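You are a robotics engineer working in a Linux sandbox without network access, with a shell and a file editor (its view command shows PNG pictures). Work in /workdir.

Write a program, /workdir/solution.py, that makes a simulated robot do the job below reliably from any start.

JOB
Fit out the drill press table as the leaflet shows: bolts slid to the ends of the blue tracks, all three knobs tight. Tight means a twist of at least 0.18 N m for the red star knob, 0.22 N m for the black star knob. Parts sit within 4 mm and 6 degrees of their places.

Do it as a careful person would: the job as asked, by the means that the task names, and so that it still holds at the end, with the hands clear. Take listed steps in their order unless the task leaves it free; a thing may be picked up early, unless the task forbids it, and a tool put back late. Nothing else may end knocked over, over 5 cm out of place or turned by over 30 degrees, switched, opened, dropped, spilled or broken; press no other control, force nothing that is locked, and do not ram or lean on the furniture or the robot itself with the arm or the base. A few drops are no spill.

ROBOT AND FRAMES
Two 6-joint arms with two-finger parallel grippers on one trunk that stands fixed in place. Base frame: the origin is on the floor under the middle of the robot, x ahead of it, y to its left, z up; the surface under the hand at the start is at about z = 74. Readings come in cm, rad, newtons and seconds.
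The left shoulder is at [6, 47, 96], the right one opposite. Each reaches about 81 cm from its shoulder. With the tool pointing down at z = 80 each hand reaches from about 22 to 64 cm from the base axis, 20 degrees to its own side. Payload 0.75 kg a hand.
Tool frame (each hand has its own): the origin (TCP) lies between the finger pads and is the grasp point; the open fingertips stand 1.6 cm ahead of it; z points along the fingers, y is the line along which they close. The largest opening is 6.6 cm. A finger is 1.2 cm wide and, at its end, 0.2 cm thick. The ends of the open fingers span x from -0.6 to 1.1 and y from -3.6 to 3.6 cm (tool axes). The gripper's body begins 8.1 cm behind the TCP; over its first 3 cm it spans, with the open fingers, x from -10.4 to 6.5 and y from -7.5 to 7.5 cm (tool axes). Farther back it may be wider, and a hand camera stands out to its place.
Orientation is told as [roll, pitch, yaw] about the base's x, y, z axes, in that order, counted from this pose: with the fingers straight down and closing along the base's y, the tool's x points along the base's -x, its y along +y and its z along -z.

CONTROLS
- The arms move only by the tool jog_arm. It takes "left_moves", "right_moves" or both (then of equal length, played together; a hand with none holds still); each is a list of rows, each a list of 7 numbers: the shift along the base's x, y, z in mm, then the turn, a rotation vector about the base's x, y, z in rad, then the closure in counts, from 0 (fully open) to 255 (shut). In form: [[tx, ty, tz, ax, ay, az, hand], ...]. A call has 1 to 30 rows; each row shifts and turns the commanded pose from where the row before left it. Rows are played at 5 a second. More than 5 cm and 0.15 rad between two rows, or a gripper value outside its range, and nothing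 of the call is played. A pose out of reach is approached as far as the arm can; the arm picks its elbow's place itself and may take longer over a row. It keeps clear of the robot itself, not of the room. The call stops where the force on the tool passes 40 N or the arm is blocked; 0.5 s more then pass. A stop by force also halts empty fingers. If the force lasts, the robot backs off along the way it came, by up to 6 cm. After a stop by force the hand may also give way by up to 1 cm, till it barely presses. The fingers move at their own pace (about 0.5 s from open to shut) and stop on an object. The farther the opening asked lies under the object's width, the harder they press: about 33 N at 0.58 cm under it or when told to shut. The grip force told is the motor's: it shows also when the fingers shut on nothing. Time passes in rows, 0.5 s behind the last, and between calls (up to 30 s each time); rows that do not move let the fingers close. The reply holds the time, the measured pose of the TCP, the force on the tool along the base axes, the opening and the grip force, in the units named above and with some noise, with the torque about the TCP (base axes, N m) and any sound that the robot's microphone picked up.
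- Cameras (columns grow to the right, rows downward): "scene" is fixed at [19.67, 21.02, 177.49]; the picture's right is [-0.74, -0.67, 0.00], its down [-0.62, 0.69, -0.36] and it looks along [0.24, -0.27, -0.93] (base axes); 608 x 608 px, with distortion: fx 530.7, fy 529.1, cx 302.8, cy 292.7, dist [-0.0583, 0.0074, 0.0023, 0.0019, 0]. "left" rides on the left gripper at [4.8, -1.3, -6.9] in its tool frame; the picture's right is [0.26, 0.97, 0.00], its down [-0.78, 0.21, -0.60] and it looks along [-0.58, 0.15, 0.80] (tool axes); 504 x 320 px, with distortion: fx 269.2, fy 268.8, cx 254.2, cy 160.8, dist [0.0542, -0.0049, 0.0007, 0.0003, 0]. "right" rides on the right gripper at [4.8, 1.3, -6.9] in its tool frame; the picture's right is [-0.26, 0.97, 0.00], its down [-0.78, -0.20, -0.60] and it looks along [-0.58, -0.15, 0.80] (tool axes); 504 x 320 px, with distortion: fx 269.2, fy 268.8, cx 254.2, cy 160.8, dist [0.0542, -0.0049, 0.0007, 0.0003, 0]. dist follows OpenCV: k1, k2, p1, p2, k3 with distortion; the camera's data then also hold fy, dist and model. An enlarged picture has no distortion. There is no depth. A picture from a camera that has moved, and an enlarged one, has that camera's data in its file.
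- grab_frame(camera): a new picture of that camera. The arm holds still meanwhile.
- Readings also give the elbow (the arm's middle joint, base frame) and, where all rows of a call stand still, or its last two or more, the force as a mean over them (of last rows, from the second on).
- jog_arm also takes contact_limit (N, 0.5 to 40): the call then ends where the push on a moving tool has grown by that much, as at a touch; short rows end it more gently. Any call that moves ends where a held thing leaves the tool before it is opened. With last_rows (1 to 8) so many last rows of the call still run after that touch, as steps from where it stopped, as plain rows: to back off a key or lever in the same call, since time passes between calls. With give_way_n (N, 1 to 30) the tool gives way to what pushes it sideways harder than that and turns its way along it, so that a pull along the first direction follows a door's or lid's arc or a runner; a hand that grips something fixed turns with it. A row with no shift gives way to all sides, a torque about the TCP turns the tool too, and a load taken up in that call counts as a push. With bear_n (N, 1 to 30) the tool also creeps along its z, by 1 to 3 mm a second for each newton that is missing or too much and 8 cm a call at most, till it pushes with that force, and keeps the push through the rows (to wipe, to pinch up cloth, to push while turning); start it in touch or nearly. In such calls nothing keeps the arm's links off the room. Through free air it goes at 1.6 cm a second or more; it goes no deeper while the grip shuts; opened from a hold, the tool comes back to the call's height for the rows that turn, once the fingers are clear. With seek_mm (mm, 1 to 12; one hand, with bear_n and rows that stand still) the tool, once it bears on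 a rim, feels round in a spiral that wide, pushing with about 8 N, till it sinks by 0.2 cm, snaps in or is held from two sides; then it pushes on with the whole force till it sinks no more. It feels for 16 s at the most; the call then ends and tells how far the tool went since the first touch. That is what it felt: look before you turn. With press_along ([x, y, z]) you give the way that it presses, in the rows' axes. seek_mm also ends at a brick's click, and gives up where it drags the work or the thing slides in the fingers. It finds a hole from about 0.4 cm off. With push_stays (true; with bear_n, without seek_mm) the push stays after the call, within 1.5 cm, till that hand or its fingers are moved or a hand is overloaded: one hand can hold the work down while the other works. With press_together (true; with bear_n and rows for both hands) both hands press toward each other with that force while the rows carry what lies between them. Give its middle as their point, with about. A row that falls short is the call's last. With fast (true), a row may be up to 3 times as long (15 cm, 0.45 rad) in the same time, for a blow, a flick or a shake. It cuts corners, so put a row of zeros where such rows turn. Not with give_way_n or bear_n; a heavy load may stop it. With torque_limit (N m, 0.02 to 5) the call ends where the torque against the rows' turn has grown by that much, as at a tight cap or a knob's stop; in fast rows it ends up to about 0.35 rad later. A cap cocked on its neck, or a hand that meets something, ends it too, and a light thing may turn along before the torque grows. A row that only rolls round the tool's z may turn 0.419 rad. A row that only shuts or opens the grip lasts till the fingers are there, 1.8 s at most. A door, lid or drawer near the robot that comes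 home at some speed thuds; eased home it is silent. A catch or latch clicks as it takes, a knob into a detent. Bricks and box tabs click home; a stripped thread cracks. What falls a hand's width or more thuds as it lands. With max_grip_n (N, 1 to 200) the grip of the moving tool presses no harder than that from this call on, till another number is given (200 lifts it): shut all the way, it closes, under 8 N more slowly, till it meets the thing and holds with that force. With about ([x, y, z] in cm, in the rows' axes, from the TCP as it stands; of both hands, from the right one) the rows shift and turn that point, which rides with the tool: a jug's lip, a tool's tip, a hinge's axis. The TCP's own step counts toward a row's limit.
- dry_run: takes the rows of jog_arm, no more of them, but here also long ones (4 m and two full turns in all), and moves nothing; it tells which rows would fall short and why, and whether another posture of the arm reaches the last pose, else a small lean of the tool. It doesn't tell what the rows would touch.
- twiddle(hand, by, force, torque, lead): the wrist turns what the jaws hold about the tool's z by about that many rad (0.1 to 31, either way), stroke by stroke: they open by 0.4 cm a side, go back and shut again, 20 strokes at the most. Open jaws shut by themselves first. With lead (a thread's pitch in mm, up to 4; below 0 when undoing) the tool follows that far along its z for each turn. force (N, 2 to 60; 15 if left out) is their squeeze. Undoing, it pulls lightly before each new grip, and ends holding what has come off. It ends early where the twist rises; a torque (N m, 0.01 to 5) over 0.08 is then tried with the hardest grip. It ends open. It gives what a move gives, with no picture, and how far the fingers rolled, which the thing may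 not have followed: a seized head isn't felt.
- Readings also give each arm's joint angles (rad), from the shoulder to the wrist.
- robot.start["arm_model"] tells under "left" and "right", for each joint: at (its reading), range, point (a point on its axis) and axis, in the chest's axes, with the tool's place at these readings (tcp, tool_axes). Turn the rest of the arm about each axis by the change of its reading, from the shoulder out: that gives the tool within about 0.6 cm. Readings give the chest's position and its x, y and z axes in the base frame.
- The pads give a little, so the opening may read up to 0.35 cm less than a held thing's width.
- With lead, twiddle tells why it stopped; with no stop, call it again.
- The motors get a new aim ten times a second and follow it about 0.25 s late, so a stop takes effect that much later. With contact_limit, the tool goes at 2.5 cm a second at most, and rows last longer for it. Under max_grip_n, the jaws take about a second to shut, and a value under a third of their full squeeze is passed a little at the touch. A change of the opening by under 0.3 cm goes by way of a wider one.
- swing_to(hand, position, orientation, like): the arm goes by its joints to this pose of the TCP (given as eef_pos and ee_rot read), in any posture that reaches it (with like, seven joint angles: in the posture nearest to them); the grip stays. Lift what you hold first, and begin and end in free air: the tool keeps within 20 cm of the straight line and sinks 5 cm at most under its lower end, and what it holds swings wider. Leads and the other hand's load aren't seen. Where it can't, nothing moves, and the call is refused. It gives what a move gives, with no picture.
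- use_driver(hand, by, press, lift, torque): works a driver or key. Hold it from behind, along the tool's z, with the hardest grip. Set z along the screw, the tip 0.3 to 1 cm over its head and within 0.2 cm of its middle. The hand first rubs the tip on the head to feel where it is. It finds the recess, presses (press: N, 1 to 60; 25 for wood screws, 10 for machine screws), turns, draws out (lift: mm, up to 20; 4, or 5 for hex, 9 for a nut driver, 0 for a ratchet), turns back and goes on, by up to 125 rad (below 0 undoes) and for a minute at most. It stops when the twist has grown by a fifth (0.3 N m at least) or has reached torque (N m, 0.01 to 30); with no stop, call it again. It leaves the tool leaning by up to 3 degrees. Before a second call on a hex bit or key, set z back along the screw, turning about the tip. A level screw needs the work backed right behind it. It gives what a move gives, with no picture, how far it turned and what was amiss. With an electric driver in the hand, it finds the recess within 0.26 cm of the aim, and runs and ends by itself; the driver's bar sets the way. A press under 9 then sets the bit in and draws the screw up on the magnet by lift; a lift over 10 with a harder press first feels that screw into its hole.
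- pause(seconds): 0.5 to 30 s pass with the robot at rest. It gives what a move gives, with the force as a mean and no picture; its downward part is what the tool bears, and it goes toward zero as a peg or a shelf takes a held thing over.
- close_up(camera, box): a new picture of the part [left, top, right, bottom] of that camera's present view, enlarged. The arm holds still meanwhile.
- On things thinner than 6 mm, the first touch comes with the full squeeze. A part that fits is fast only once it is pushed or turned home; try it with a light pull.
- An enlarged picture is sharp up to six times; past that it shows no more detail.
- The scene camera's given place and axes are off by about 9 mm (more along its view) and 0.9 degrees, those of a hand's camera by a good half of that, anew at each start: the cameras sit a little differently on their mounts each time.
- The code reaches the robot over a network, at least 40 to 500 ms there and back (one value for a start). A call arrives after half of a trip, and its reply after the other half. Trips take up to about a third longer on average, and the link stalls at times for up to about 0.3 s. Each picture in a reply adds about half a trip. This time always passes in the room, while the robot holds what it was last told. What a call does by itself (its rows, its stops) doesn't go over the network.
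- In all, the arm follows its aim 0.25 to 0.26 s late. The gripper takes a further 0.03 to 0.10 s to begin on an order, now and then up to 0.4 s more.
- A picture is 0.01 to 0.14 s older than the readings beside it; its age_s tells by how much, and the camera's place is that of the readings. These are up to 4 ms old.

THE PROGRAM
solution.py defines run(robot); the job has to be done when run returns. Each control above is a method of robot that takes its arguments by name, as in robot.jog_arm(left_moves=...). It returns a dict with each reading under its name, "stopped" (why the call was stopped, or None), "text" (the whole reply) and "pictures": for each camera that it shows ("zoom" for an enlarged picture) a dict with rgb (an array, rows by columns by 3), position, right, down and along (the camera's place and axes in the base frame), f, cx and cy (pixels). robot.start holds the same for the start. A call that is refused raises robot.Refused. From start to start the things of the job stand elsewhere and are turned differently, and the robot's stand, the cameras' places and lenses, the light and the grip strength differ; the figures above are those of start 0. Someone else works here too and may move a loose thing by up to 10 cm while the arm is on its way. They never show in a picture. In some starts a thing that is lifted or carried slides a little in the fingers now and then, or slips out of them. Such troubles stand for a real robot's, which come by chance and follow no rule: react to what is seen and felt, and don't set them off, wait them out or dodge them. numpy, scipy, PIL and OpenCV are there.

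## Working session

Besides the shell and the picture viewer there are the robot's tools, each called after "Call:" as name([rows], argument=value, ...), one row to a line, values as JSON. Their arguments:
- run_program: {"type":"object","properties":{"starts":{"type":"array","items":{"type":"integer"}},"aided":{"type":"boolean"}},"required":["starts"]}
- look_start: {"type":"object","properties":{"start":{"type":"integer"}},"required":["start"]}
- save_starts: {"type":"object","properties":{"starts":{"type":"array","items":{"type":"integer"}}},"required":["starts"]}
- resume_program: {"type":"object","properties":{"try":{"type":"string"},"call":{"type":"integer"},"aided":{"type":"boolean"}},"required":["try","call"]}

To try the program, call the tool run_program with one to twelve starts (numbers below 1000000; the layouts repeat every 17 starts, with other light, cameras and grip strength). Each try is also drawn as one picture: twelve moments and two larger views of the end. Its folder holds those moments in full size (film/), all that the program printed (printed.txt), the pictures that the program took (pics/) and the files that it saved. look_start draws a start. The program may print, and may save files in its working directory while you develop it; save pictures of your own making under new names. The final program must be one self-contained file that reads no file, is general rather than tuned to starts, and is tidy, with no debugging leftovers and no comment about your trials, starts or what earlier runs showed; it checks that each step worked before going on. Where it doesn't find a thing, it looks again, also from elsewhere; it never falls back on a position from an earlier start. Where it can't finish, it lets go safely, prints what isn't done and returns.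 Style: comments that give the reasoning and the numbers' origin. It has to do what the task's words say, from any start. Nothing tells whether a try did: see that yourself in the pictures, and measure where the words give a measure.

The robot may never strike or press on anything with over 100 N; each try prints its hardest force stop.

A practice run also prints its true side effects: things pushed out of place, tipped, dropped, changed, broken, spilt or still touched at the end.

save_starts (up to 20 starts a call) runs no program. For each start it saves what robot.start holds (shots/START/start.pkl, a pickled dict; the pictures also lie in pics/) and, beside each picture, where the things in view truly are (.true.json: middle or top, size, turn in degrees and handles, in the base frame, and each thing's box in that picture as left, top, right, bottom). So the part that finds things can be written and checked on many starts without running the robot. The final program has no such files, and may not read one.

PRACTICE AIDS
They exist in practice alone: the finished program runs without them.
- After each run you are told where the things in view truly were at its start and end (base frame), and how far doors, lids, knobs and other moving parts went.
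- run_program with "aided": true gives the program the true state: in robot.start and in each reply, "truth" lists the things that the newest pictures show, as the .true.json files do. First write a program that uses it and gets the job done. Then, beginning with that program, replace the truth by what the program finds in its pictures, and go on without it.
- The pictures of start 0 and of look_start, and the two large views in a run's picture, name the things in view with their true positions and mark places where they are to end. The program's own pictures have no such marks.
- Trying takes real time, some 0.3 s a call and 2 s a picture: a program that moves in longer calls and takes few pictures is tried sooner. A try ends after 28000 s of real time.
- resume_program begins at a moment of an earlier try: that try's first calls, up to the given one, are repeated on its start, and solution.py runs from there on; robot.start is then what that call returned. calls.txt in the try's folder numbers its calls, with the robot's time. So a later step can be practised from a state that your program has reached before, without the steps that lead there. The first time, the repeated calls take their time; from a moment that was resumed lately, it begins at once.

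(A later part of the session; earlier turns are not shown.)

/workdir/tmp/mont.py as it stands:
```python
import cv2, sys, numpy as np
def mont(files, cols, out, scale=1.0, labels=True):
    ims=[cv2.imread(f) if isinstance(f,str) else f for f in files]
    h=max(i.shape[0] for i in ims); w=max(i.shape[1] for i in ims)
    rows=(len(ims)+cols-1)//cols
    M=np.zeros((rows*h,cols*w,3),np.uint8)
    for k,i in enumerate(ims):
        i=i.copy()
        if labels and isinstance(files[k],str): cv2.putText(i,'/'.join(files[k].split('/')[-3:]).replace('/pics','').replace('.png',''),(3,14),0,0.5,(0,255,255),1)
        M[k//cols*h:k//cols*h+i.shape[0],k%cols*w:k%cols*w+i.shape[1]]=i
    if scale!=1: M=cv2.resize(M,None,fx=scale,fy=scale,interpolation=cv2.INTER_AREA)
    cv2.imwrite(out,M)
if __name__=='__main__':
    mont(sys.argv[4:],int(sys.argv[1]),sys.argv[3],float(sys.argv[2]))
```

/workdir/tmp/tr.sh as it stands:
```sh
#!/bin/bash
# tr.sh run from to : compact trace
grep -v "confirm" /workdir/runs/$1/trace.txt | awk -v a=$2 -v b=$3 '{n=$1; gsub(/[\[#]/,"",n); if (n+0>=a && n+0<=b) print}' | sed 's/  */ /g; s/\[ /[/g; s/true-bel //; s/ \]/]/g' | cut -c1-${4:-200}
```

Call:
run_program(starts=[34,37,41,29,35,40], aided=true)

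```text
start 34: the program ran to its end; ended at 1643 s after 665 calls; force stops 0; side effects: none; picture: runs/017_start34/film.png
truly, at the start (base frame, cm): drill press table middle [50.6, 2.0, 75.2], turned 98.0 degrees; square insert middle [49.4, 42.8, 74.7], turned -101.0 degrees; cherry fence middle [52.8, 25.4, 76.8], turned 1.0 degrees; stop block middle [35.6, 36.4, 75.9], turned -108.0 degrees; track bolt middle [43.7, -24.2, 77.2], turned -73.0 degrees; wide washer middle [46.6, -33.7, 76.3], turned -73.0 degrees; track bolt middle [45.2, -29.0, 77.2], turned -73.0 degrees; wide washer middle [48.1, -38.5, 76.3], turned -73.0 degrees; red star knob middle [71.0, -31.1, 75.1], turned 85.0 degrees; black star knob middle [55.3, -27.5, 75.1], turned 0.0 degrees; black star knob middle [33.1, -37.7, 75.1], turned -88.0 degrees; hardware board middle [45.9, -31.3, 75.1], turned -73.0 degrees
truly, at the end (base frame, cm): drill press table middle [34.4, -4.2, 75.2], turned 98.0 degrees; square insert middle [35.7, -4.0, 75.7], turned 98.0 degrees; cherry fence middle [28.3, -5.0, 79.2], turned 98.0 degrees; stop block middle [28.0, -2.5, 79.3], turned -82.0 degrees; wide washer middle [26.9, 4.4, 80.1], turned -7.0 degrees; wide washer middle [29.6, -14.4, 80.1], turned -22.0 degrees; red star knob middle [28.0, -2.5, 82.3], turned 12.0 degrees; black star knob middle [27.0, 4.4, 81.3], turned 14.0 degrees; black star knob middle [29.6, -14.4, 81.3], turned -110.0 degrees; oak tool handle middle [49.5, -85.6, 80.5], turned -90.0 degrees; maple tool handle middle [49.5, -91.2, 80.5], turned -90.0 degrees; ebony tool handle middle [49.5, -96.8, 80.5], turned -90.0 degrees
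All parts are in place and the knobs are tight.
end; pictures 142 cpu 279 real 1687

start 37: the program ran to its end; ended at 2076 s after 788 calls; force stops 0; side effects: none; picture: runs/017_start37/film.png
truly, at the start (base frame, cm): drill press table middle [47.8, 10.3, 75.2], turned -109.0 degrees; square insert middle [36.5, 49.5, 74.7], turned 48.0 degrees; cherry fence middle [54.6, 34.8, 76.8], turned -165.0 degrees; stop block middle [51.7, 47.0, 75.9], turned 110.0 degrees; track bolt middle [52.5, -10.5, 77.2], turned -90.0 degrees; wide washer middle [52.5, -20.5, 76.3], turned -90.0 degrees; track bolt middle [52.5, -15.5, 77.2], turned -90.0 degrees; wide washer middle [52.5, -25.5, 76.3], turned -90.0 degrees; red star knob middle [43.5, -28.8, 75.1], turned -26.0 degrees; black star knob middle [69.5, -23.9, 75.1], turned 111.0 degrees; black star knob middle [31.0, -17.9, 75.1], turned -41.0 degrees; hardware board middle [52.5, -18.0, 75.1], turned -90.0 degrees
truly, at the end (base frame, cm): drill press table middle [37.2, 14.6, 75.2], turned -106.0 degrees; square insert middle [36.1, 14.9, 75.7], turned -16.0 degrees; cherry fence middle [43.2, 12.9, 79.2], turned -106.0 degrees; stop block middle [42.6, 10.6, 79.3], turned 74.0 degrees; wide washer middle [40.6, 3.8, 80.1], turned -6.0 degrees; red star knob middle [42.5, 10.5, 82.3], turned -77.0 degrees; black star knob middle [40.6, 3.8, 81.3], turned 101.0 degrees; black star knob middle [45.8, 22.0, 81.3], turned 45.0 degrees; oak tool handle middle [49.5, -75.6, 80.5], turned -90.0 degrees; ebony tool handle middle [49.5, -86.8, 80.5], turned -90.0 degrees; drying board middle [49.5, -84.0, 74.8], turned -90.0 degrees; padauk tool handle middle [49.5, -92.4, 80.5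], turned -90.0 degrees
Trying again: the fence does not sit in its place.
Trying again: the fence is not where it was.
All parts are in place and the knobs are tight.
end; pictures 194 cpu 428 real 2121

start 41: the program ran to its end; ended at 1161 s after 486 calls; force stops 0; side effects: none; picture: runs/017_start41/film.png
truly, at the start (base frame, cm): drill press table middle [53.5, 0.0, 75.2], turned -91.0 degrees; square insert middle [56.0, 41.4, 74.7], turned 128.0 degrees; cherry fence middle [46.3, 20.2, 76.8], turned -170.0 degrees; stop block middle [63.9, 32.2, 75.9], turned 177.0 degrees; track bolt middle [54.0, -21.5, 77.2], turned -72.0 degrees; wide washer middle [57.1, -31.0, 76.3], turned -72.0 degrees; track bolt middle [55.5, -26.2, 77.2], turned -72.0 degrees; wide washer middle [58.6, -35.7, 76.3], turned -72.0 degrees; red star knob middle [40.5, -17.9, 75.1], turned -91.0 degrees; black star knob middle [42.1, -35.0, 75.1], turned -133.0 degrees; black star knob middle [30.6, -30.0, 75.1], turned 142.0 degrees; hardware board middle [56.3, -28.6, 75.1], turned -72.0 degrees
truly, at the end (base frame, cm): drill press table middle [53.5, 0.0, 75.2], turned -91.0 degrees; square insert middle [56.0, 41.4, 74.7], turned 128.0 degrees; cherry fence middle [46.3, 20.2, 76.8], turned -170.0 degrees; stop block middle [63.9, 32.2, 75.9], turned 177.0 degrees; track bolt middle [54.0, -21.5, 77.2], turned -72.0 degrees; wide washer middle [57.1, -31.0, 76.3], turned -72.0 degrees; track bolt middle [55.5, -26.2, 77.2], turned -72.0 degrees; wide washer middle [58.6, -35.7, 76.3], turned -72.0 degrees; red star knob middle [40.5, -17.9, 75.1], turned -91.0 degrees; black star knob middle [30.6, -30.0, 75.1], turned 142.0 degrees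; hardware board middle [56.3, -28.6, 75.1], turned -72.0 degrees; fence leaflet middle [79.2, -8.4, 87.3], turned -89.0 degrees
Trying again: the table is not where it was.
Trying again: the fence is not where it was.
Trying again: the hardware board is not where it was.
Trying again: the fence is not where it was.
Trying again: the hardware board is not where it was.
Trying again: the hardware board is not where it was.
Trying again: the hardware board is not where it was.
Trying again: the red knob is not where it was.
Trying again: the red knob is not where it was.
Trying again: the red knob is not where it was.
KeyboardInterrupt('too many failures') at run:2406 run:2248 do:2231 attempt:2227 print:2393
end; pictures 242 cpu 538 real 1442

start 29: the program ran to its end; ended at 1393 s after 618 calls; force stops 0; side effects: none; picture: runs/017_start29/film.png
truly, at the start (base frame, cm): drill press table middle [51.6, -2.5, 75.2], turned 178.0 degrees; square insert middle [46.6, 21.3, 74.7], turned -99.0 degrees; cherry fence middle [62.1, 26.9, 76.8], turned 81.0 degrees; stop block middle [32.0, 23.7, 75.9], turned 47.0 degrees; track bolt middle [57.2, -20.6, 77.2], turned -64.0 degrees; wide washer middle [61.6, -29.7, 76.3], turned -64.0 degrees; track bolt middle [59.4, -25.1, 77.2], turned -64.0 degrees; wide washer middle [63.7, -34.2, 76.3], turned -64.0 degrees; red star knob middle [31.2, -22.9, 75.1], turned 175.0 degrees; black star knob middle [45.1, -43.3, 75.1], turned 93.0 degrees; black star knob middle [45.8, -23.2, 75.1], turned 176.0 degrees; hardware board middle [60.5, -27.4, 75.1], turned -64.0 degrees
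truly, at the end (base frame, cm): drill press table middle [38.4, -8.8, 75.2], turned 179.0 degrees; square insert middle [38.3, -7.6, 75.7], turned 179.0 degrees; cherry fence middle [38.4, -14.5, 79.2], turned -178.0 degrees; stop block middle [32.0, 23.7, 75.9], turned 47.0 degrees; wide washer middle [28.9, -14.9, 80.1], turned 1.0 degrees; track bolt middle [47.9, -14.1, 78.3], turned -1.0 degrees; wide washer middle [51.5, -25.9, 74.1], turned -10.0 degrees; red star knob middle [31.2, -22.9, 75.1], turned 175.0 degrees; black star knob middle [45.1, -43.3, 75.1], turned 93.0 degrees; black star knob middle [45.8, -23.2, 75.1], turned 176.0 degrees; oak tool handle middle [49.5, -85.6, 80.5], turned -90.0 degrees; maple tool handle middle [49.5, -91.2, 80.5], turned -90.0 degrees
Trying again: the fence is not where it was.
Trying again: the washer is not where it was.
Trying again: the washer is not where it was.
Trying again: the washer is not to be made out in the hand.
Trying again: the washer is not to be made out in the hand.
Trying again: the washer is not where it was.
Trying again: the washer does not sit in its place.
Trying again: the washer is not to be made out in the hand.
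Trying again: the washer does not go into its place.
Giving up: the washer does not go into its place.
Not done: washer, black knob, black knob, stop block, red knob
end; pictures 206 cpu 474 real 1664

start 35: the program ran to its end; ended at 1709 s after 677 calls; force stops 0; side effects: none; picture: runs/017_start35/film.png
truly, at the start (base frame, cm): drill press table middle [45.1, 10.4, 75.2], turned 169.0 degrees; square insert middle [53.2, 28.5, 74.7], turned 107.0 degrees; cherry fence middle [38.7, 37.9, 76.8], turned -86.0 degrees; stop block middle [54.7, 37.3, 75.9], turned 148.0 degrees; track bolt middle [48.4, -19.2, 77.2], turned -88.0 degrees; wide washer middle [48.8, -29.2, 76.3], turned -88.0 degrees; track bolt middle [48.6, -24.2, 77.2], turned -88.0 degrees; wide washer middle [48.9, -34.2, 76.3], turned -88.0 degrees; red star knob middle [61.7, -34.3, 75.1], turned 94.0 degrees; black star knob middle [29.5, -15.7, 75.1], turned -152.0 degrees; black star knob middle [37.6, -17.5, 75.1], turned -134.0 degrees; hardware board middle [48.7, -26.7, 75.1], turned -88.0 degrees
truly, at the end (base frame, cm): drill press table middle [39.4, -3.3, 75.2], turned 170.0 degrees; square insert middle [39.6, -2.2, 75.7], turned 80.0 degrees; cherry fence middle [38.4, -9.5, 79.2], turned 170.0 degrees; stop block middle [36.0, -9.0, 79.3], turned -10.0 degrees; wide washer middle [29.0, -7.8, 80.1], turned -35.0 degrees; red star knob middle [35.9, -9.0, 82.3], turned 75.0 degrees; black star knob middle [29.0, -7.8, 81.3], turned -165.0 degrees; black star knob middle [47.7, -11.1, 81.3], turned 144.0 degrees; oak tool handle middle [49.5, -85.6, 80.5], turned -90.0 degrees; maple tool handle middle [49.5, -91.2, 80.5], turned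 -90.0 degrees
Trying again: the fence is not where it was.
All parts are in place and the knobs are tight.
end; pictures 162 cpu 301 real 1754

start 40: the program ran to its end; ended at 2495 s after 1079 calls; force stops 23, the hardest at 51 N; side effects: dt knob0 is still touched; picture: runs/017_start40/film.png
truly, at the start (base frame, cm): drill press table middle [48.7, 13.2, 75.2], turned -171.0 degrees; square insert middle [26.5, 24.0, 74.7], turned 61.0 degrees; cherry fence middle [46.7, 32.4, 76.8], turned -174.0 degrees; stop block middle [40.2, 47.8, 75.9], turned 146.0 degrees; track bolt middle [56.6, -3.9, 77.2], turned -118.0 degrees; wide washer middle [52.0, -12.7, 76.3], turned -118.0 degrees; track bolt middle [54.3, -8.3, 77.2], turned -118.0 degrees; wide washer middle [49.7, -17.2, 76.3], turned -118.0 degrees; red star knob middle [26.7, -13.4, 75.1], turned 18.0 degrees; black star knob middle [31.8, -20.8, 75.1], turned -21.0 degrees; black star knob middle [46.4, -30.4, 75.1], turned -98.0 degrees; hardware board middle [53.2, -10.5, 75.1], turned -118.0 degrees
truly, at the end (base frame, cm): drill press table middle [37.0, 23.0, 75.3], turned -135.0 degrees; square insert middle [36.1, 23.9, 75.8], turned 45.0 degrees; cherry fence middle [40.1, 20.0, 79.3], turned -125.0 degrees; track bolt middle [45.6, 27.8, 78.5], turned 42.0 degrees; track bolt middle [34.6, 12.2, 78.3], turned 43.0 degrees; wide washer middle [34.7, 12.4, 80.1], turned 8.0 degrees; red star knob middle [26.7, -13.4, 75.1], turned 18.0 degrees; black star knob middle [45.6, 27.8, 81.5], turned -36.0 degrees; black star knob middle [46.4, -30.4, 75.1], turned -98.0 degrees; maple tool handle middle [44.5, -76.2, 80.5], turned -90.0 degrees; fence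 leaflet middle [76.1, 13.9, 87.3], turned -88.0 degrees; ebony tool handle middle [44.5, -81.8, 80.5], turned -90.0 degrees; drying board middle [44.5, -79.0, 74.8], turned -90.0 degrees; padauk tool handle middle [44.5, -87.4, 80.5], turned -90.0 degrees; hardware board middle [53.2, -10.4, 75.1], turned -118.0 degrees
Trying again: the black knob is not where it was.
Trying again: the black knob is not to be seen.
Trying again: the black knob is not to be seen.
Trying again: the black knob is not to be seen.
Trying again: the black knob is not to be seen.
Trying again: the table is not where it was.
Trying again: the arm is blocked on its way.
Giving up: the arm is blocked on its way.
Not done: black knob, black knob, stop block, red knob
end; pictures 467 cpu 768 real 2692
```

```bash
cd /workdir; head -70 runs/017_start41/trace.txt | cut -c1-200; ls runs/017_start41 | head -40 | tr '\n' ' '
```

```text
[10 t22] calibrate True [ 0.11 -0.09 -0.38] <finge 1.00, finge 1.00>
[15 t29] calibrate True [-0.16 -0.27  0.45] <finge 1.00, finge 1.00>
   confirm leaflet [69.  -7.5] 0.79 -1.00 1.27
   confirm leaflet [69.  -4.5] 0.51 -1.00 0.90
   confirm leaflet [69.  0.] 0.24 -1.00 0.00
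   confirm leaflet [ 69.5 -20. ] 0.25 -1.00 0.00
   confirm table [57.   0.5] 0.64 0.42 1.56
   confirm hardware board [ 60. -28.] 0.76 0.58 1.66
   confirm fence [49.5 20. ] 0.52 0.01 0.22 0.01 0.00
   confirm fence [54.5 21. ] 0.27 0.36 0.17 0.01 0.00
   confirm fence [59. 34.] 0.07 0.01 0.08 0.01 0.00
   confirm fence [63.  43.5] 0.05 0.01 0.05 0.01 0.00
   confirm insert [59.  41.5] 0.99 1.94
   confirm stop block [67. 32.] 1.00 1.93
   confirm black knob [ 46.  -34.5] 0.93 1.78
   confirm black knob [ 46.  -34.5] 0.02 0.00
   confirm black knob [ 34.5 -29.5] 0.12 0.00
   confirm black knob [32.5  3.5] -1.00 0.00
   confirm black knob [ 33.  -47.5] -1.00 0.00
   confirm red knob [ 44.  -17.5] 0.93 1.86
   confirm fence [43.5 20.5] 0.63 0.01 0.79 0.01 0.00
   confirm fence [40.  19.5] 0.34 0.39 0.28 0.01 0.00
   confirm fence [37.  19.5] 0.31 0.01 0.29 0.01 0.00
   confirm fence [32.5 23.5] 0.01 0.01 0.11 0.01 0.00
   confirm black knob [ 47.5 -15.5] -1.00 0.00
   confirm black knob [28.5 28. ] -1.00 0.00
   confirm black knob [38.5 39. ] -1.00 0.00
   confirm black knob [35.5 10.5] -1.00 0.00
   confirm black knob [ 45.  -11.5] 0.21 0.00
   confirm fence [39.5 20. ] 0.71 0.01 0.52 0.17 0.00
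   confirm fence [46.  21.5] 0.04 0.01 0.86 0.58 1.50
   confirm black knob [28.   0.5] -1.00 0.00
   confirm black knob [46. 31.] -1.00 0.00
   confirm black knob [ 51.  -16.5] 0.16 0.00
   confirm black knob [ 58.5 -17.5] 0.07 0.00
   confirm black knob [71. 20.] -1.00 0.00
   confirm black knob [71.  39.5] -1.00 0.00
   confirm black knob [58.  52.5] -1.00 0.00
   confirm black knob [70.5 34. ] -1.00 0.00
   confirm black knob [42.  45.5] -1.00 0.00
   confirm black knob [42.  40.5] -1.00 0.00
   confirm black knob [56.5 35. ] 0.06 0.00
   confirm black knob [67.5 46.5] -1.00 0.00
   confirm black knob [53.5 60.5] 0.16 0.00
   confirm black knob [44. 61.] 0.11 0.00
   confirm black knob [49. 54.] -1.00 0.00
   confirm black knob [49. 49.] -1.00 0.00
   confirm black knob [ 32.5 -30. ] 0.87 1.67
[92 t222] !! Trying again: the table is not where it was. <stop  -1.00, black -1.00, black -1.00, red k -1.00, table 0.35 0.34>
[92 t222] recover doubted ['table']
[101 t247] recognise table True <black -1.00, black -1.00, red k -1.00, table 0.35 0.34, table 0.90>
[101 t247] relocate table bel [-0.   0.   1.2] y0 t0.0 | true-bel [ 0. -0. -0.] y0 tilt 0 <>
[109 t263] calibrate True [ 0.11 -0.13 -0.37] <finge 1.00, finge 1.00>
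[114 t269] calibrate True [-0.17 -0.26  0.44] <finge 1.00, finge 1.00>
   confirm leaflet [72. -6.] 0.79 -1.00 1.26
   confirm leaflet [72.  -3.5] 0.79 -1.00 1.27
   confirm leaflet [72.   2.5] 0.23 -1.00 0.00
   confirm leaflet [ 72.5 -18.5] 0.23 -1.00 0.00
   confirm table [56.  2.] 0.63 0.40 1.56
   confirm hardware board [ 59.5 -26.5] 0.76 0.58 1.66
   confirm fence [48. 22.] 0.42 0.92 0.54 0.01 0.00
   confirm fence [43. 21.] 0.46 0.47 0.33 0.01 1.05
   confirm fence [53.5 23. ] 0.29 0.01 0.20 0.01 0.00
   confirm fence [57.5 36.5] 0.10 0.01 0.08 0.01 0.00
   confirm insert [57.5 44. ] 0.99 1.94
   confirm stop block [65.5 34.5] 0.99 1.92
   confirm black knob [ 45.5 -33. ] 0.90 1.74
   confirm black knob [ 34.  -28.5] 0.88 1.66
   confirm red knob [ 43.5 -16. ] 0.83 1.76
[132 t314] !! Trying again: the fence is not where it was. <stop  -1.00, black -1.00, black -1.00, red k -1.00, fence 0.08 0.47>
calls.txt film film.png log.pkl o0007_1.jpg o0009_2.jpg o0012_3.jpg o0014_4.jpg o0083_5.jpg o0086_6.jpg o0092_7.jpg o0101_8.jpg o0106_9.jpg o0108_0.jpg o0111_1.jpg o0113_2.jpg o0129_3.jpg o0132_4.jpg o0137_5.jpg o0140_6.jpg o0162_7.jpg o0164_8.jpg o0167_9.jpg o0169_0.jpg o0191_1.jpg o0194_2.jpg o0200_3.jpg o0203_4.jpg o0208_5.jpg o0211_6.jpg o0216_7.jpg o0218_8.jpg o0221_9.jpg o0223_0.jpg o0239_1.jpg o0242_2.jpg o0247_3.jpg o0251_4.jpg o0253_5.jpg o0256_6.jpg 
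```

```bash
cd /workdir; tmp/tr.sh 017_start29 0 480 210
```

```text
[10 t21] calibrate True [0.1 0.24 0.58] <finge 0.97, finge 1.00>
[15 t27] calibrate True [-0.09 0.01 -1.63] <finge 1.00, finge 1.00>
[61 t124] survey tab 0.5/0 har 0.4/-1 fen 0.5/-0 ins 0.6/0 sto 0.5/-1 bla 0.4/-2 bla 0.6/24 red 0.5/1 leaf True off [4 4 -5 -7 -22 -7] [12 -5 9 -18 -50 -42] <inser -1.00, stop -1.00, black -1.00, black -1.00, r
[61 t124] route [-13.5 -6. 0.] [] <>
[73 t167] grasp left table True gap 5.44 lean 25 miss [0.09 -0.02 0.08] <table 0.76 0.77, table 0.78 0.79, table 0.70>
[83 t186] pull tab 0.5/0 har 0.4/-1 fen 0.5/-0 ins 0.6/0 sto 0.5/-1 bla 0.4/-2 bla 0.6/24 red 0.5/1 leaf True off [5 3 1 -9 -25 -5] [12 -4 9 -18 -50 -42] <table 0.92>
[83 t186] route [0. 0. 0.] [] <>
[95 t225] grasp right bolt True gap 0.64 lean 10 miss [0.13 0.01 0.07] <hardw 0.78 0.78, bolt 0.78, hardw 0.83, bolt 0.87, bolt 0.94>
[99 t232] watch miss [0.05 3.97 3.57] [0. 0. -0.] hand [-0.09 -0.01 -0.09] F [-4. -9. 2.] [-0.01 0.01 0.05] y-2 tilt 1 <bolt 0.76 0.76, table 0.86>
[101 t237] watch miss [-0.11 -0.06 1.17] [0. 0. 0.] hand [-0.09 -0. -0.11] F [12. 22. -4.] [-0.01 0.03 -0.04] y-2 tilt 0 <bolt 0.88, table 0.67 0.70>
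[104 t245] watch miss [0.06 1.57 -0.09] [-0. 0. 0.] hand [-0.1 -0. -0.1] F [10. 21. -4.] [0. 0.1 0.02] y-2 tilt 1 <bolt 0.85, table 0.79>
[112 t254] inspect False [-0.08 -14.02 -0.05] bolt bel [9.43 -7.76 4.23] y-177 t0.4 | [0.03 0.04 0.07] y-5 tilt 0 <table 0.88, table 0.84, bolt 0.94>
[121 t272] grasp right bolt True gap 0.63 lean 1 miss [0.06 0.09 0.02] <table 0.94, bolt 0.61 0.61, table 0.80, bolt 0.95, bolt 0.86>
[129 t284] inspect True [-0.03 -0.01 -0.01] bolt bel [9.49 6.23 4.27] y179 t0.4 | [0.01 -0.03 0.03] y-1 tilt 0 <table 0.90, table 0.85, bolt 0.85>
[138 t305] grasp right bolt True gap 0.62 lean 25 miss [-0.1 0.05 0.2] <hardw 0.80, bolt 0.95, hardw 0.78 0.79, bolt 0.98, bolt 0.88>
[142 t311] watch miss [-0.04 9.06 3.94] [0. -1. 1.] hand [-0.01 -0. -0.14] F [4. 3. 5.] [0.07 0.06 -0.01] y1 tilt 1 <bolt 0.82, table 0.88>
[145 t320] watch miss [-0.11 0.04 1.41] [-0. 0. 0.] hand [0.04 0.01 -0.23] F [22. 26. -4.] [-0.01 0.05 0.01] y1 tilt 1 <bolt 0.93, table 0.69 0.69>
[148 t326] watch miss [-0.02 1.54 -0.06] [-1. 0. 1.] hand [0.05 0.01 -0.24] F [19. 23. -4.] [0. 0.03 -0.01] y0 tilt 1 <bolt 0.88, table 0.86>
[156 t336] inspect False [-0.11 -14.14 0.01] bolt bel [-9.58 -7.88 4.29] y-178 t0.8 | [-0.02 0.07 0.01] y-1 tilt 0 <table 0.84, table 0.85, bolt 0.97>
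[167 t358] grasp right bolt True gap 0.60 lean 19 miss [-0.05 -0.06 0.04] <table 0.86, bolt 0.72 0.72, table 0.80, bolt 0.92, bolt 0.88>
[175 t371] inspect True [-0.01 -0.05 -0.03] bolt bel [-9.49 6.2 4.25] y179 t0.3 | [0.03 0.01 0.05] y3 tilt 0 <table 0.91, table 0.85, bolt 0.91>
[186 t397] grasp left insert True gap 5.50 lean 0 miss [0.02 -0.01 -0.01] <inser 0.99, inser 0.99, inser 0.99>
[190 t405] watch miss [-0.11 -0.02 3.76] [1. 0. -0.] hand [-0.04 -0. 0.01] F [1. 0. 4.] [-0.03 0.01 0.04] y0 tilt 1 <inser 0.97, table 0.81>
[193 t411] watch miss [-0.03 -0. 0.77] [1. -0. -0.] hand [-0.04 -0. 0.01] F [0. -3. 5.] [-0.05 -0.06 0.03] y0 tilt 0 <inser 0.87, table 0.65 0.65>
[195 t416] watch miss [0.03 0.17 -0.05] [0. -0. -0.] hand [-0.04 -0. 0.01] F [-2. 4. 6.] [0.01 0.03 0.05] y0 tilt 0 <inser 0.99, table 0.67 0.66>
[202 t427] inspect False [12.15 -5.6 1.4] insert bel [12.15 -6.8 3.1] y180 t0.0 | [0.02 0.01 0.] y0 tilt 0 <table 0.74 0.74, table 0.67, inser 1.00>
[202 t427] set_aside insert bel [12.15 -6.8 3.1] y180 t0.0 | [0.02 0.01 0.] y0 tilt 0 <>
[215 t461] grasp right insert True gap 5.47 lean 0 miss [0.01 0.03 -0.03] <table 0.89, inser 0.93, table 0.75 0.81, inser 0.86, inser 0.90>
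[219 t466] watch miss [0.23 0.05 5.2] [0. 0. 0.] hand [-0.04 -0.01 0.05] F [-1. -2. 4.] [-0.02 0.05 0.1] y-0 tilt 1 <inser 0.94, table 0.77 0.78>
[222 t475] watch miss [0.01 0.01 2.19] [0. 0. -0.] hand [-0.04 -0.01 0.05] F [2. 2. 6.] [0. -0.01 0.11] y0 tilt 1 <inser 0.81, table 0.71 0.77>
[224 t481] watch miss [-0.02 -0.02 0.98] [1. 1. -0.] hand [-0.01 0. 0.] F [4. 3. 5.] [0.02 0.03 0.12] y0 tilt 1 <inser 0.73 0.89, table 0.77 0.76>
[231 t492] inspect True [0.13 0.04 0.07] insert bel [0.13 -1.16 1.77] y-180 t0.1 | [-0.11 -0.04 -0.07] y-0 tilt 0 <table 0.78, table 0.78, inser 0.97>
[238 t513] !! Trying again: the fence is not where it was. <fence 0.01 0.01>
[238 t513] recover doubted ['fence']
[246 t528] recognise fence False <fence 0.01 0.01, fence 0.01 0.11, fence 0.05 0.17>
[250 t536] relocate fence bel [-17.29 -41.87 2.8] y-99 t0.0 | [-0.03 0.17 0.] y1 tilt 0 <>
[260 t558] grasp left fence True gap 3.93 lean 0 miss [0.03 0.18 0.05] <fence 0.85, fence 0.75 0.83, fence 1.00>
[264 t568] watch miss [0.16 -0.19 3.62] [-0. -0. -0.] hand [0.18 0. -0.05] F [-0. 1. 2.] [-0.09 0.05 -0.02] y0 tilt 0 <fence 1.00, table 0.88>
[267 t574] watch miss [-0.05 -0.03 0.65] [0. 0. -0.] hand [0.18 0. -0.05] F [2. -6. 3.] [-0.12 0.06 -0.05] y0 tilt 0 <fence 0.91, table 0.86>
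[269 t578] watch miss [-0.11 0.05 -0.01] [-0. 0. 0.] hand [0.18 0. -0.05] F [3. -6. 6.] [-0.06 0.08 0.01] y1 tilt 0 <fence 1.00, table 0.92>
[276 t589] inspect False [6.58 -12.72 -0.] fence bel [6.58 -6.48 5.2] y1 t0.0 | [-0.1 -0.05 0.] y0 tilt 0 <table 0.91, table 0.92, fence 0.95>
[276 t589] set_aside fence bel [6.58 -6.48 5.2] y1 t0.0 | [-0.1 -0.05 0.] y0 tilt 0 <>
[290 t622] grasp right fence True gap 3.96 lean 0 miss [0.03 -0. 0.15] <table 0.87, fence 0.83, table 0.88, fence 0.80, fence 0.84>
[294 t628] watch miss [0.18 0.26 8.18] [0. -1. 0.] hand [-0.04 -0. -0.15] F [10. 12. -6.] [-0.03 0.03 0.02] y1 tilt 1 <fence 0.92, table 0.89>
[297 t634] watch miss [0.06 -0.01 4.84] [-0. -0. -0.] hand [-0.04 -0.01 0.31] F [2. 1. 4.] [-0. -0.04 -0.04] y0 tilt 0 <fence 0.37 0.99, table 0.67 0.72>
[299 t640] watch miss [-0. -0.01 4.1] [0. 0. -0.] hand [-0.04 -0.01 0.31] F [3. 3. 4.] [-0.07 -0.02 0.] y0 tilt 0 <fence 0.92, table 0.80>
[301 t643] watch miss [0.02 0.02 -0.01] [0. -0. 0.] hand [-0.03 -0.01 0.3] F [-1. 0. 10.] [0.02 -0.05 0.01] y1 tilt 0 <fence 0.85, table 0.77 0.81>
[308 t654] inspect True [-0.08 -0.03 -0.01] fence bel [-0.11 6.21 5.19] y0 t0.5 | [0.14 -0.01 0.01] y1 tilt 0 <table 0.87, table 0.88, fence 0.90>
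[320 t680] grasp right washer True gap 2.27 lean 10 miss [-0.04 -0.02 -0.2] <hardw 0.87, washe 1.00, hardw 0.86, washe 0.74 0.78, washe 0.71>
[324 t687] watch miss [0.09 0.16 4.96] [-0. 0. 0.] hand [0.07 -0.01 0.21] F [10. 11. -3.] [-0.03 0.02 -0.] y0 tilt 1 <washe 0.80, table 0.90, bolt 0.93>
[327 t694] watch miss [-0.12 0.05 1.78] [-0. -0. -0.] hand [0.07 -0.01 0.21] F [4. 2. 6.] [-0.03 0.02 0.08] y1 tilt 1 <washe 0.71 0.72 0.72, table 0.99, bolt -1.00>
[329 t699] watch miss [0.03 0.13 0.59] [-0. -1. -0.] hand [0.08 -0.01 0.19] F [4. 3. 7.] [-0.06 -0.03 0.06] y1 tilt 2 <washe 0.49 0.52 0.54 0.54, table 0.93, bolt 0.89>
[331 t704] watch miss [0.01 0.13 0.36] [0. -0. 0.] hand [0.08 -0. 0.18] F [-10. -10. 4.] [0.01 -0.01 -0.01] y0 tilt 1 <washe 0.39 0.40 0.45 0.46, table 0.90, bolt 0.94>
[338 t716] !! Trying again: the washer is not where it was. <table 0.87, table 0.88, washe 0.39 0.50>
[338 t716] recover doubted ['washer']
[344 t724] recognise washer True <table 0.87, table 0.88, washe 0.39 0.50, table 0.82, washe 0.64 0.63>
[344 t724] relocate washer bel [9.52 6.21 6.16] y179 t0.3 | [0.02 -0.02 -0.06] y1 tilt 0 <>
[353 t744] grasp right washer True gap 2.28 lean 10 miss [0.02 0.01 0.05] <hardw 0.92, washe 1.00, hardw 0.78, washe 0.75 0.76, washe 0.74>
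[357 t750] watch miss [0.14 0.09 4.86] [0. 0. -0.] hand [-0.03 -0.01 -0.03] F [18. 13. -2.] [0.02 0.04 0.13] y1 tilt 1 <washe 0.84, table 0.95, bolt 0.83>
[360 t756] watch miss [0.04 -0.05 1.74] [-0. 0. 0.] hand [-0.03 -0.01 -0.04] F [5. 4. 6.] [0.05 0.03 0.06] y0 tilt 1 <washe 0.75 0.77, table 0.63 0.63, bolt -1.00>
[362 t762] watch miss [0.09 0.08 0.52] [0. -1. 0.] hand [-0.02 -0.01 -0.04] F [6. 3. 7.] [-0.01 -0.04 0.07] y0 tilt 0 <washe 0.48 0.46 0.49 0.50, table 0.76 0.76, bolt 0.97>
[369 t776] !! Trying again: the washer is not where it was. <table 0.86, table 0.60, washe 0.42 0.57>
[369 t776] recover doubted ['washer']
[379 t793] recognise washer True <washe 0.42 0.57, table 0.85, washe 0.46 0.59, table 0.92, washe 0.63 0.61>
[379 t793] relocate washer bel [-9.3 5.77 6.1] y134 t0.4 | [0.03 0.02 -0.] y2 tilt 0 <>
[388 t811] grasp right washer True gap 2.29 lean 0 miss [-0.07 -0.06 -0.02] <table 0.92, washe 0.92, table 0.81, washe 0.58 0.56, washe 0.53>
[392 t816] watch miss [0.06 -0.02 4.76] [-0. -0. 0.] hand [0.05 -0.01 0.09] F [22. 16. -1.] [0.04 0.04 0.14] y4 tilt 1 <washe 0.70 0.73 0.72, table 0.90, bolt -1.00>
[394 t820] watch miss [0.05 0. 1.72] [0. -0. -0.] hand [0.05 -0.01 0.07] F [6. 3. 6.] [0.04 -0.02 0.07] y4 tilt 1 <washe 0.59 0.55 0.57 0.57, table 0.76 0.76, bolt -1.00>
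[396 t829] watch miss [0.02 0.14 0.93] [6. -6. -0.] hand [0.18 0.01 -0.02] F [16. 11. 14.] [-0.06 0.03 -0.03] y5 tilt 6 <washe 0.43 0.50 0.51 0.57, table 0.87, bolt 0.60>
[399 t839] watch miss [0.04 0.02 1.69] [-0. 0. -0.] hand [0.14 0. -0.01] F [7. 4. 5.] [-0.04 0.01 0.] y6 tilt 1 <washe 0.62 0.57 0.59 0.64, table 0.84, bolt -1.00>
[401 t846] !! Trying again: the washer is not to be made out in the hand. <washe 0.15 0.15 0.36 0.35>
[401 t846] recover doubted []
[406 t856] watch miss [0.04 0.07 4.86] [1. -1. 0.] hand [0.09 0. -0.] F [24. 19. -1.] [0.03 0.13 0.14] y-4 tilt 36 <washe 0.15 0.15 0.36 0.35, washe 0.79, table 0.93, bolt -1.00>
[409 t863] !! Trying again: the washer is not to be made out in the hand. <washe 0.24 0.26 0.42 0.50>
[409 t863] recover doubted []
[414 t877] watch miss [0.03 -0.06 4.01] [0. -0. 0.] hand [0.08 0.01 -0.01] F [7. 3. 5.] [0.07 0.08 0.07] y-4 tilt 34 <washe 0.24 0.26 0.42 0.50, washe 0.53 0.40 0.53 0.63>
 #415 jog_arm stopped in row 5 (right hand): the held thing left the tool; the commanded pose is now the measured one
[415 t882] !! Trying again: the washer is not where it was. <>
[415 t882] recover doubted ['washer']
[426 t901] recognise washer False <table 0.88, washe 0.07 0.12, table 0.93, washe 0.14 0.10>
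[437 t931] recognise washer False <table 0.86, washe 0.11 0.10, table 0.95, washe 0.15 0.12>
[445 t947] recognise washer False <table 0.84, washe 0.12 0.13, table 0.90, washe 0.07 0.08>
[449 t957] relocate washer bel [-12.07 14.29 0.13] y170 t0.2 | [-0.08 -0.02 -0.03] y-6 tilt 180 <>
[458 t974] grasp right washer True gap 2.28 lean 1 miss [0.02 0.02 -0.04] <washe 1.00, washe 0.78, washe 0.80>
[462 t979] watch miss [0.1 -0.09 4.89] [0. 0. -0.] hand [-0.04 -0.01 0.07] F [-21. -15. -2.] [0.08 -0.03 0.11] y-6 tilt 179 <washe 0.70 0.70 0.69, table 0.82, bolt -1.00>
[465 t987] watch miss [-0.04 0.05 1.74] [-0. -0. -0.] hand [-0.05 -0. 0.07] F [6. 4. 5.] [0.07 0.03 0.06] y-6 tilt 180 <washe 0.67 0.68 0.69, table 0.85, bolt -1.00>
[467 t992] watch miss [0.05 0.15 0.39] [11. -8. 1.] hand [-0.01 -0.06 0.12] F [3. 1. 4.] [0.13 -0.01 0.21] y7 tilt 167 <washe 0.36 0.49 0.55 0.68, table 0.91, bolt 0.62>
[469 t997] watch miss [0.09 -0.01 -0.14] [1. 0. -0.] hand [0.02 -0.06 0.1] F [-26. -21. 1.] [0.19 -0.14 0.35] y7 tilt 177 <washe 0.62 0.68 0.67 0.71, table 0.98, bolt 0.96>
[476 t1008] inspect False [-0.1 0.35 -0.01] washer bel [-9.4 5.85 6.08] y164 t0.3 | [0.04 -0.04 0.02] y7 tilt 180 <table 0.95, table 0.95, washe 0.77 0.68>
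[476 t1008] !! Trying again: the washer does not sit in its place. <>
[476 t1008] recover doubted []
```

```bash
cd /workdir; cat tmp/lg.py | head -30; python3 tmp/lg.py 017_start29 355 370 right bolt fence table | cut -c1-260; cd runs/017_start29; python3 ../../tmp/mont.py 3 1 /workdir/tmp/v.png o0329* o0331* o0338* o0360* o0362* o0369*; ls o0329* o0331* o0338* o0360* o0362* o0369*
```

```text
"""lg.py run from to side names..: readings and truth per call"""
import pickle,sys,numpy as np
L=pickle.load(open('/workdir/runs/%s/log.pkl'%sys.argv[1],'rb')); s=sys.argv[4]
for i in range(int(sys.argv[2]),int(sys.argv[3])+1):
    n,k,d=L[i]
    if s+'_eef_pos' not in d: print(i,n); continue
    t=' '.join('%s%s y%.0f t%s'%(x['name'][:3],x['centre'],x['yaw'],x['tilt']) for x in d.get('truth',[]) if any(w in x['name'] for w in sys.argv[5:]))
    print(i,n[:5],len(k.get(s+'_moves',[])),d[s+'_eef_pos'],np.round(d[s+'_force']).astype(int),d[s+'_finger_gap'],t,(d.get('stopped') or '')[:20])
355 swing 0 [64.01, -34.19, 82.87] [16  4  1] 2.28 dri[38.3, -8.8, 75.2] y179 t0 che[38.3, -15.0, 79.2] y180 t0 tra[28.7, -14.9, 78.3] y-1 t0 tra[47.7, -15.1, 78.3] y1 t0 fen[78.8, 7.5, 87.3] y-91 t0 
356 jog_a 12 [48.06, -15.46, 86.12] [18 13 -2] 2.28 dri[38.3, -8.8, 75.2] y179 t0 che[38.3, -15.0, 79.2] y180 t0 tra[28.7, -14.9, 78.3] y-1 t0 tra[47.7, -15.1, 78.3] y1 t0 fen[78.8, 7.5, 87.3] y-91 t0 
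357 grab_frame
358 jog_a 10 [47.99, -15.57, 83.05] [4 2 4] 2.28 dri[38.3, -8.8, 75.2] y179 t0 che[38.3, -15.0, 79.2] y180 t0 tra[28.7, -14.9, 78.3] y-1 t0 tra[47.7, -15.1, 78.3] y1 t0 fen[78.8, 7.5, 87.3] y-91 t0 
359 jog_a 9 [48.02, -15.58, 82.95] [5 4 6] 2.28 dri[38.3, -8.8, 75.2] y179 t0 che[38.3, -15.0, 79.2] y180 t0 tra[28.7, -14.9, 78.3] y-1 t0 tra[47.7, -15.1, 78.3] y1 t0 fen[78.8, 7.5, 87.3] y-91 t0 
360 close_up
361 jog_a 10 [48.04, -15.44, 81.76] [6 3 7] 2.28 dri[38.3, -8.8, 75.2] y179 t0 che[38.3, -15.0, 79.2] y180 t0 tra[28.7, -14.9, 78.3] y-1 t0 tra[47.7, -15.1, 78.3] y1 t0 fen[78.8, 7.5, 87.3] y-91 t0 
362 close_up
363 jog_a 2 [48.06, -15.42, 81.75] [-8 -6 -2] 2.28 dri[38.3, -8.8, 75.2] y179 t0 che[38.3, -15.0, 79.2] y180 t0 tra[28.7, -14.9, 78.3] y-1 t0 tra[47.7, -15.1, 78.3] y1 t0 fen[78.8, 7.5, 87.3] y-91 t0 
364 jog_a 4 [48.17, -15.48, 81.8] [-1 -1 -2] 3.98 dri[38.3, -8.8, 75.2] y179 t0 che[38.1, -14.8, 79.2] y-180 t0 tra[28.7, -14.9, 78.3] y-1 t1 tra[47.6, -14.8, 78.3] y1 t2 fen[78.8, 7.5, 87.3] y-91 t0 
365 jog_a 5 [48.13, -15.46, 85.76] [ 0  0 -9] 3.98 dri[38.3, -8.8, 75.2] y179 t0 che[38.1, -14.8, 79.2] y-180 t0 tra[28.7, -14.9, 78.3] y-1 t1 tra[47.6, -14.8, 78.3] y1 t2 fen[78.8, 7.5, 87.3] y-91 t0 
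366 jog_a 4 [48.14, -15.42, 85.88] [ 0  0 -8] 6.59 dri[38.3, -8.8, 75.2] y179 t0 che[38.1, -14.8, 79.2] y-180 t0 tra[28.7, -14.9, 78.3] y-1 t1 tra[47.6, -14.8, 78.3] y1 t2 fen[78.8, 7.5, 87.3] y-91 t0 
367 jog_a 4 [46.49, -16.75, 86.95] [16 13 -2] 6.59 dri[38.3, -8.8, 75.2] y179 t0 che[38.1, -14.8, 79.2] y-180 t0 tra[28.7, -14.9, 78.3] y-1 t1 tra[47.6, -14.8, 78.3] y1 t2 fen[78.8, 7.5, 87.3] y-91 t0 
368 grab_frame
369 close_up
370 jog_a 0 [46.44, -16.83, 86.97] [13 11 -2] 6.59 dri[38.3, -8.8, 75.2] y179 t0 che[38.1, -14.8, 79.2] y-180 t0 tra[28.7, -14.9, 78.3] y-1 t1 tra[47.6, -14.8, 78.3] y1 t2 fen[78.8, 7.5, 87.3] y-91 t0 
o0329_0.jpg
o0331_1.jpg
o0338_3.jpg
o0360_0.jpg
o0362_1.jpg
o0369_3.jpg
```

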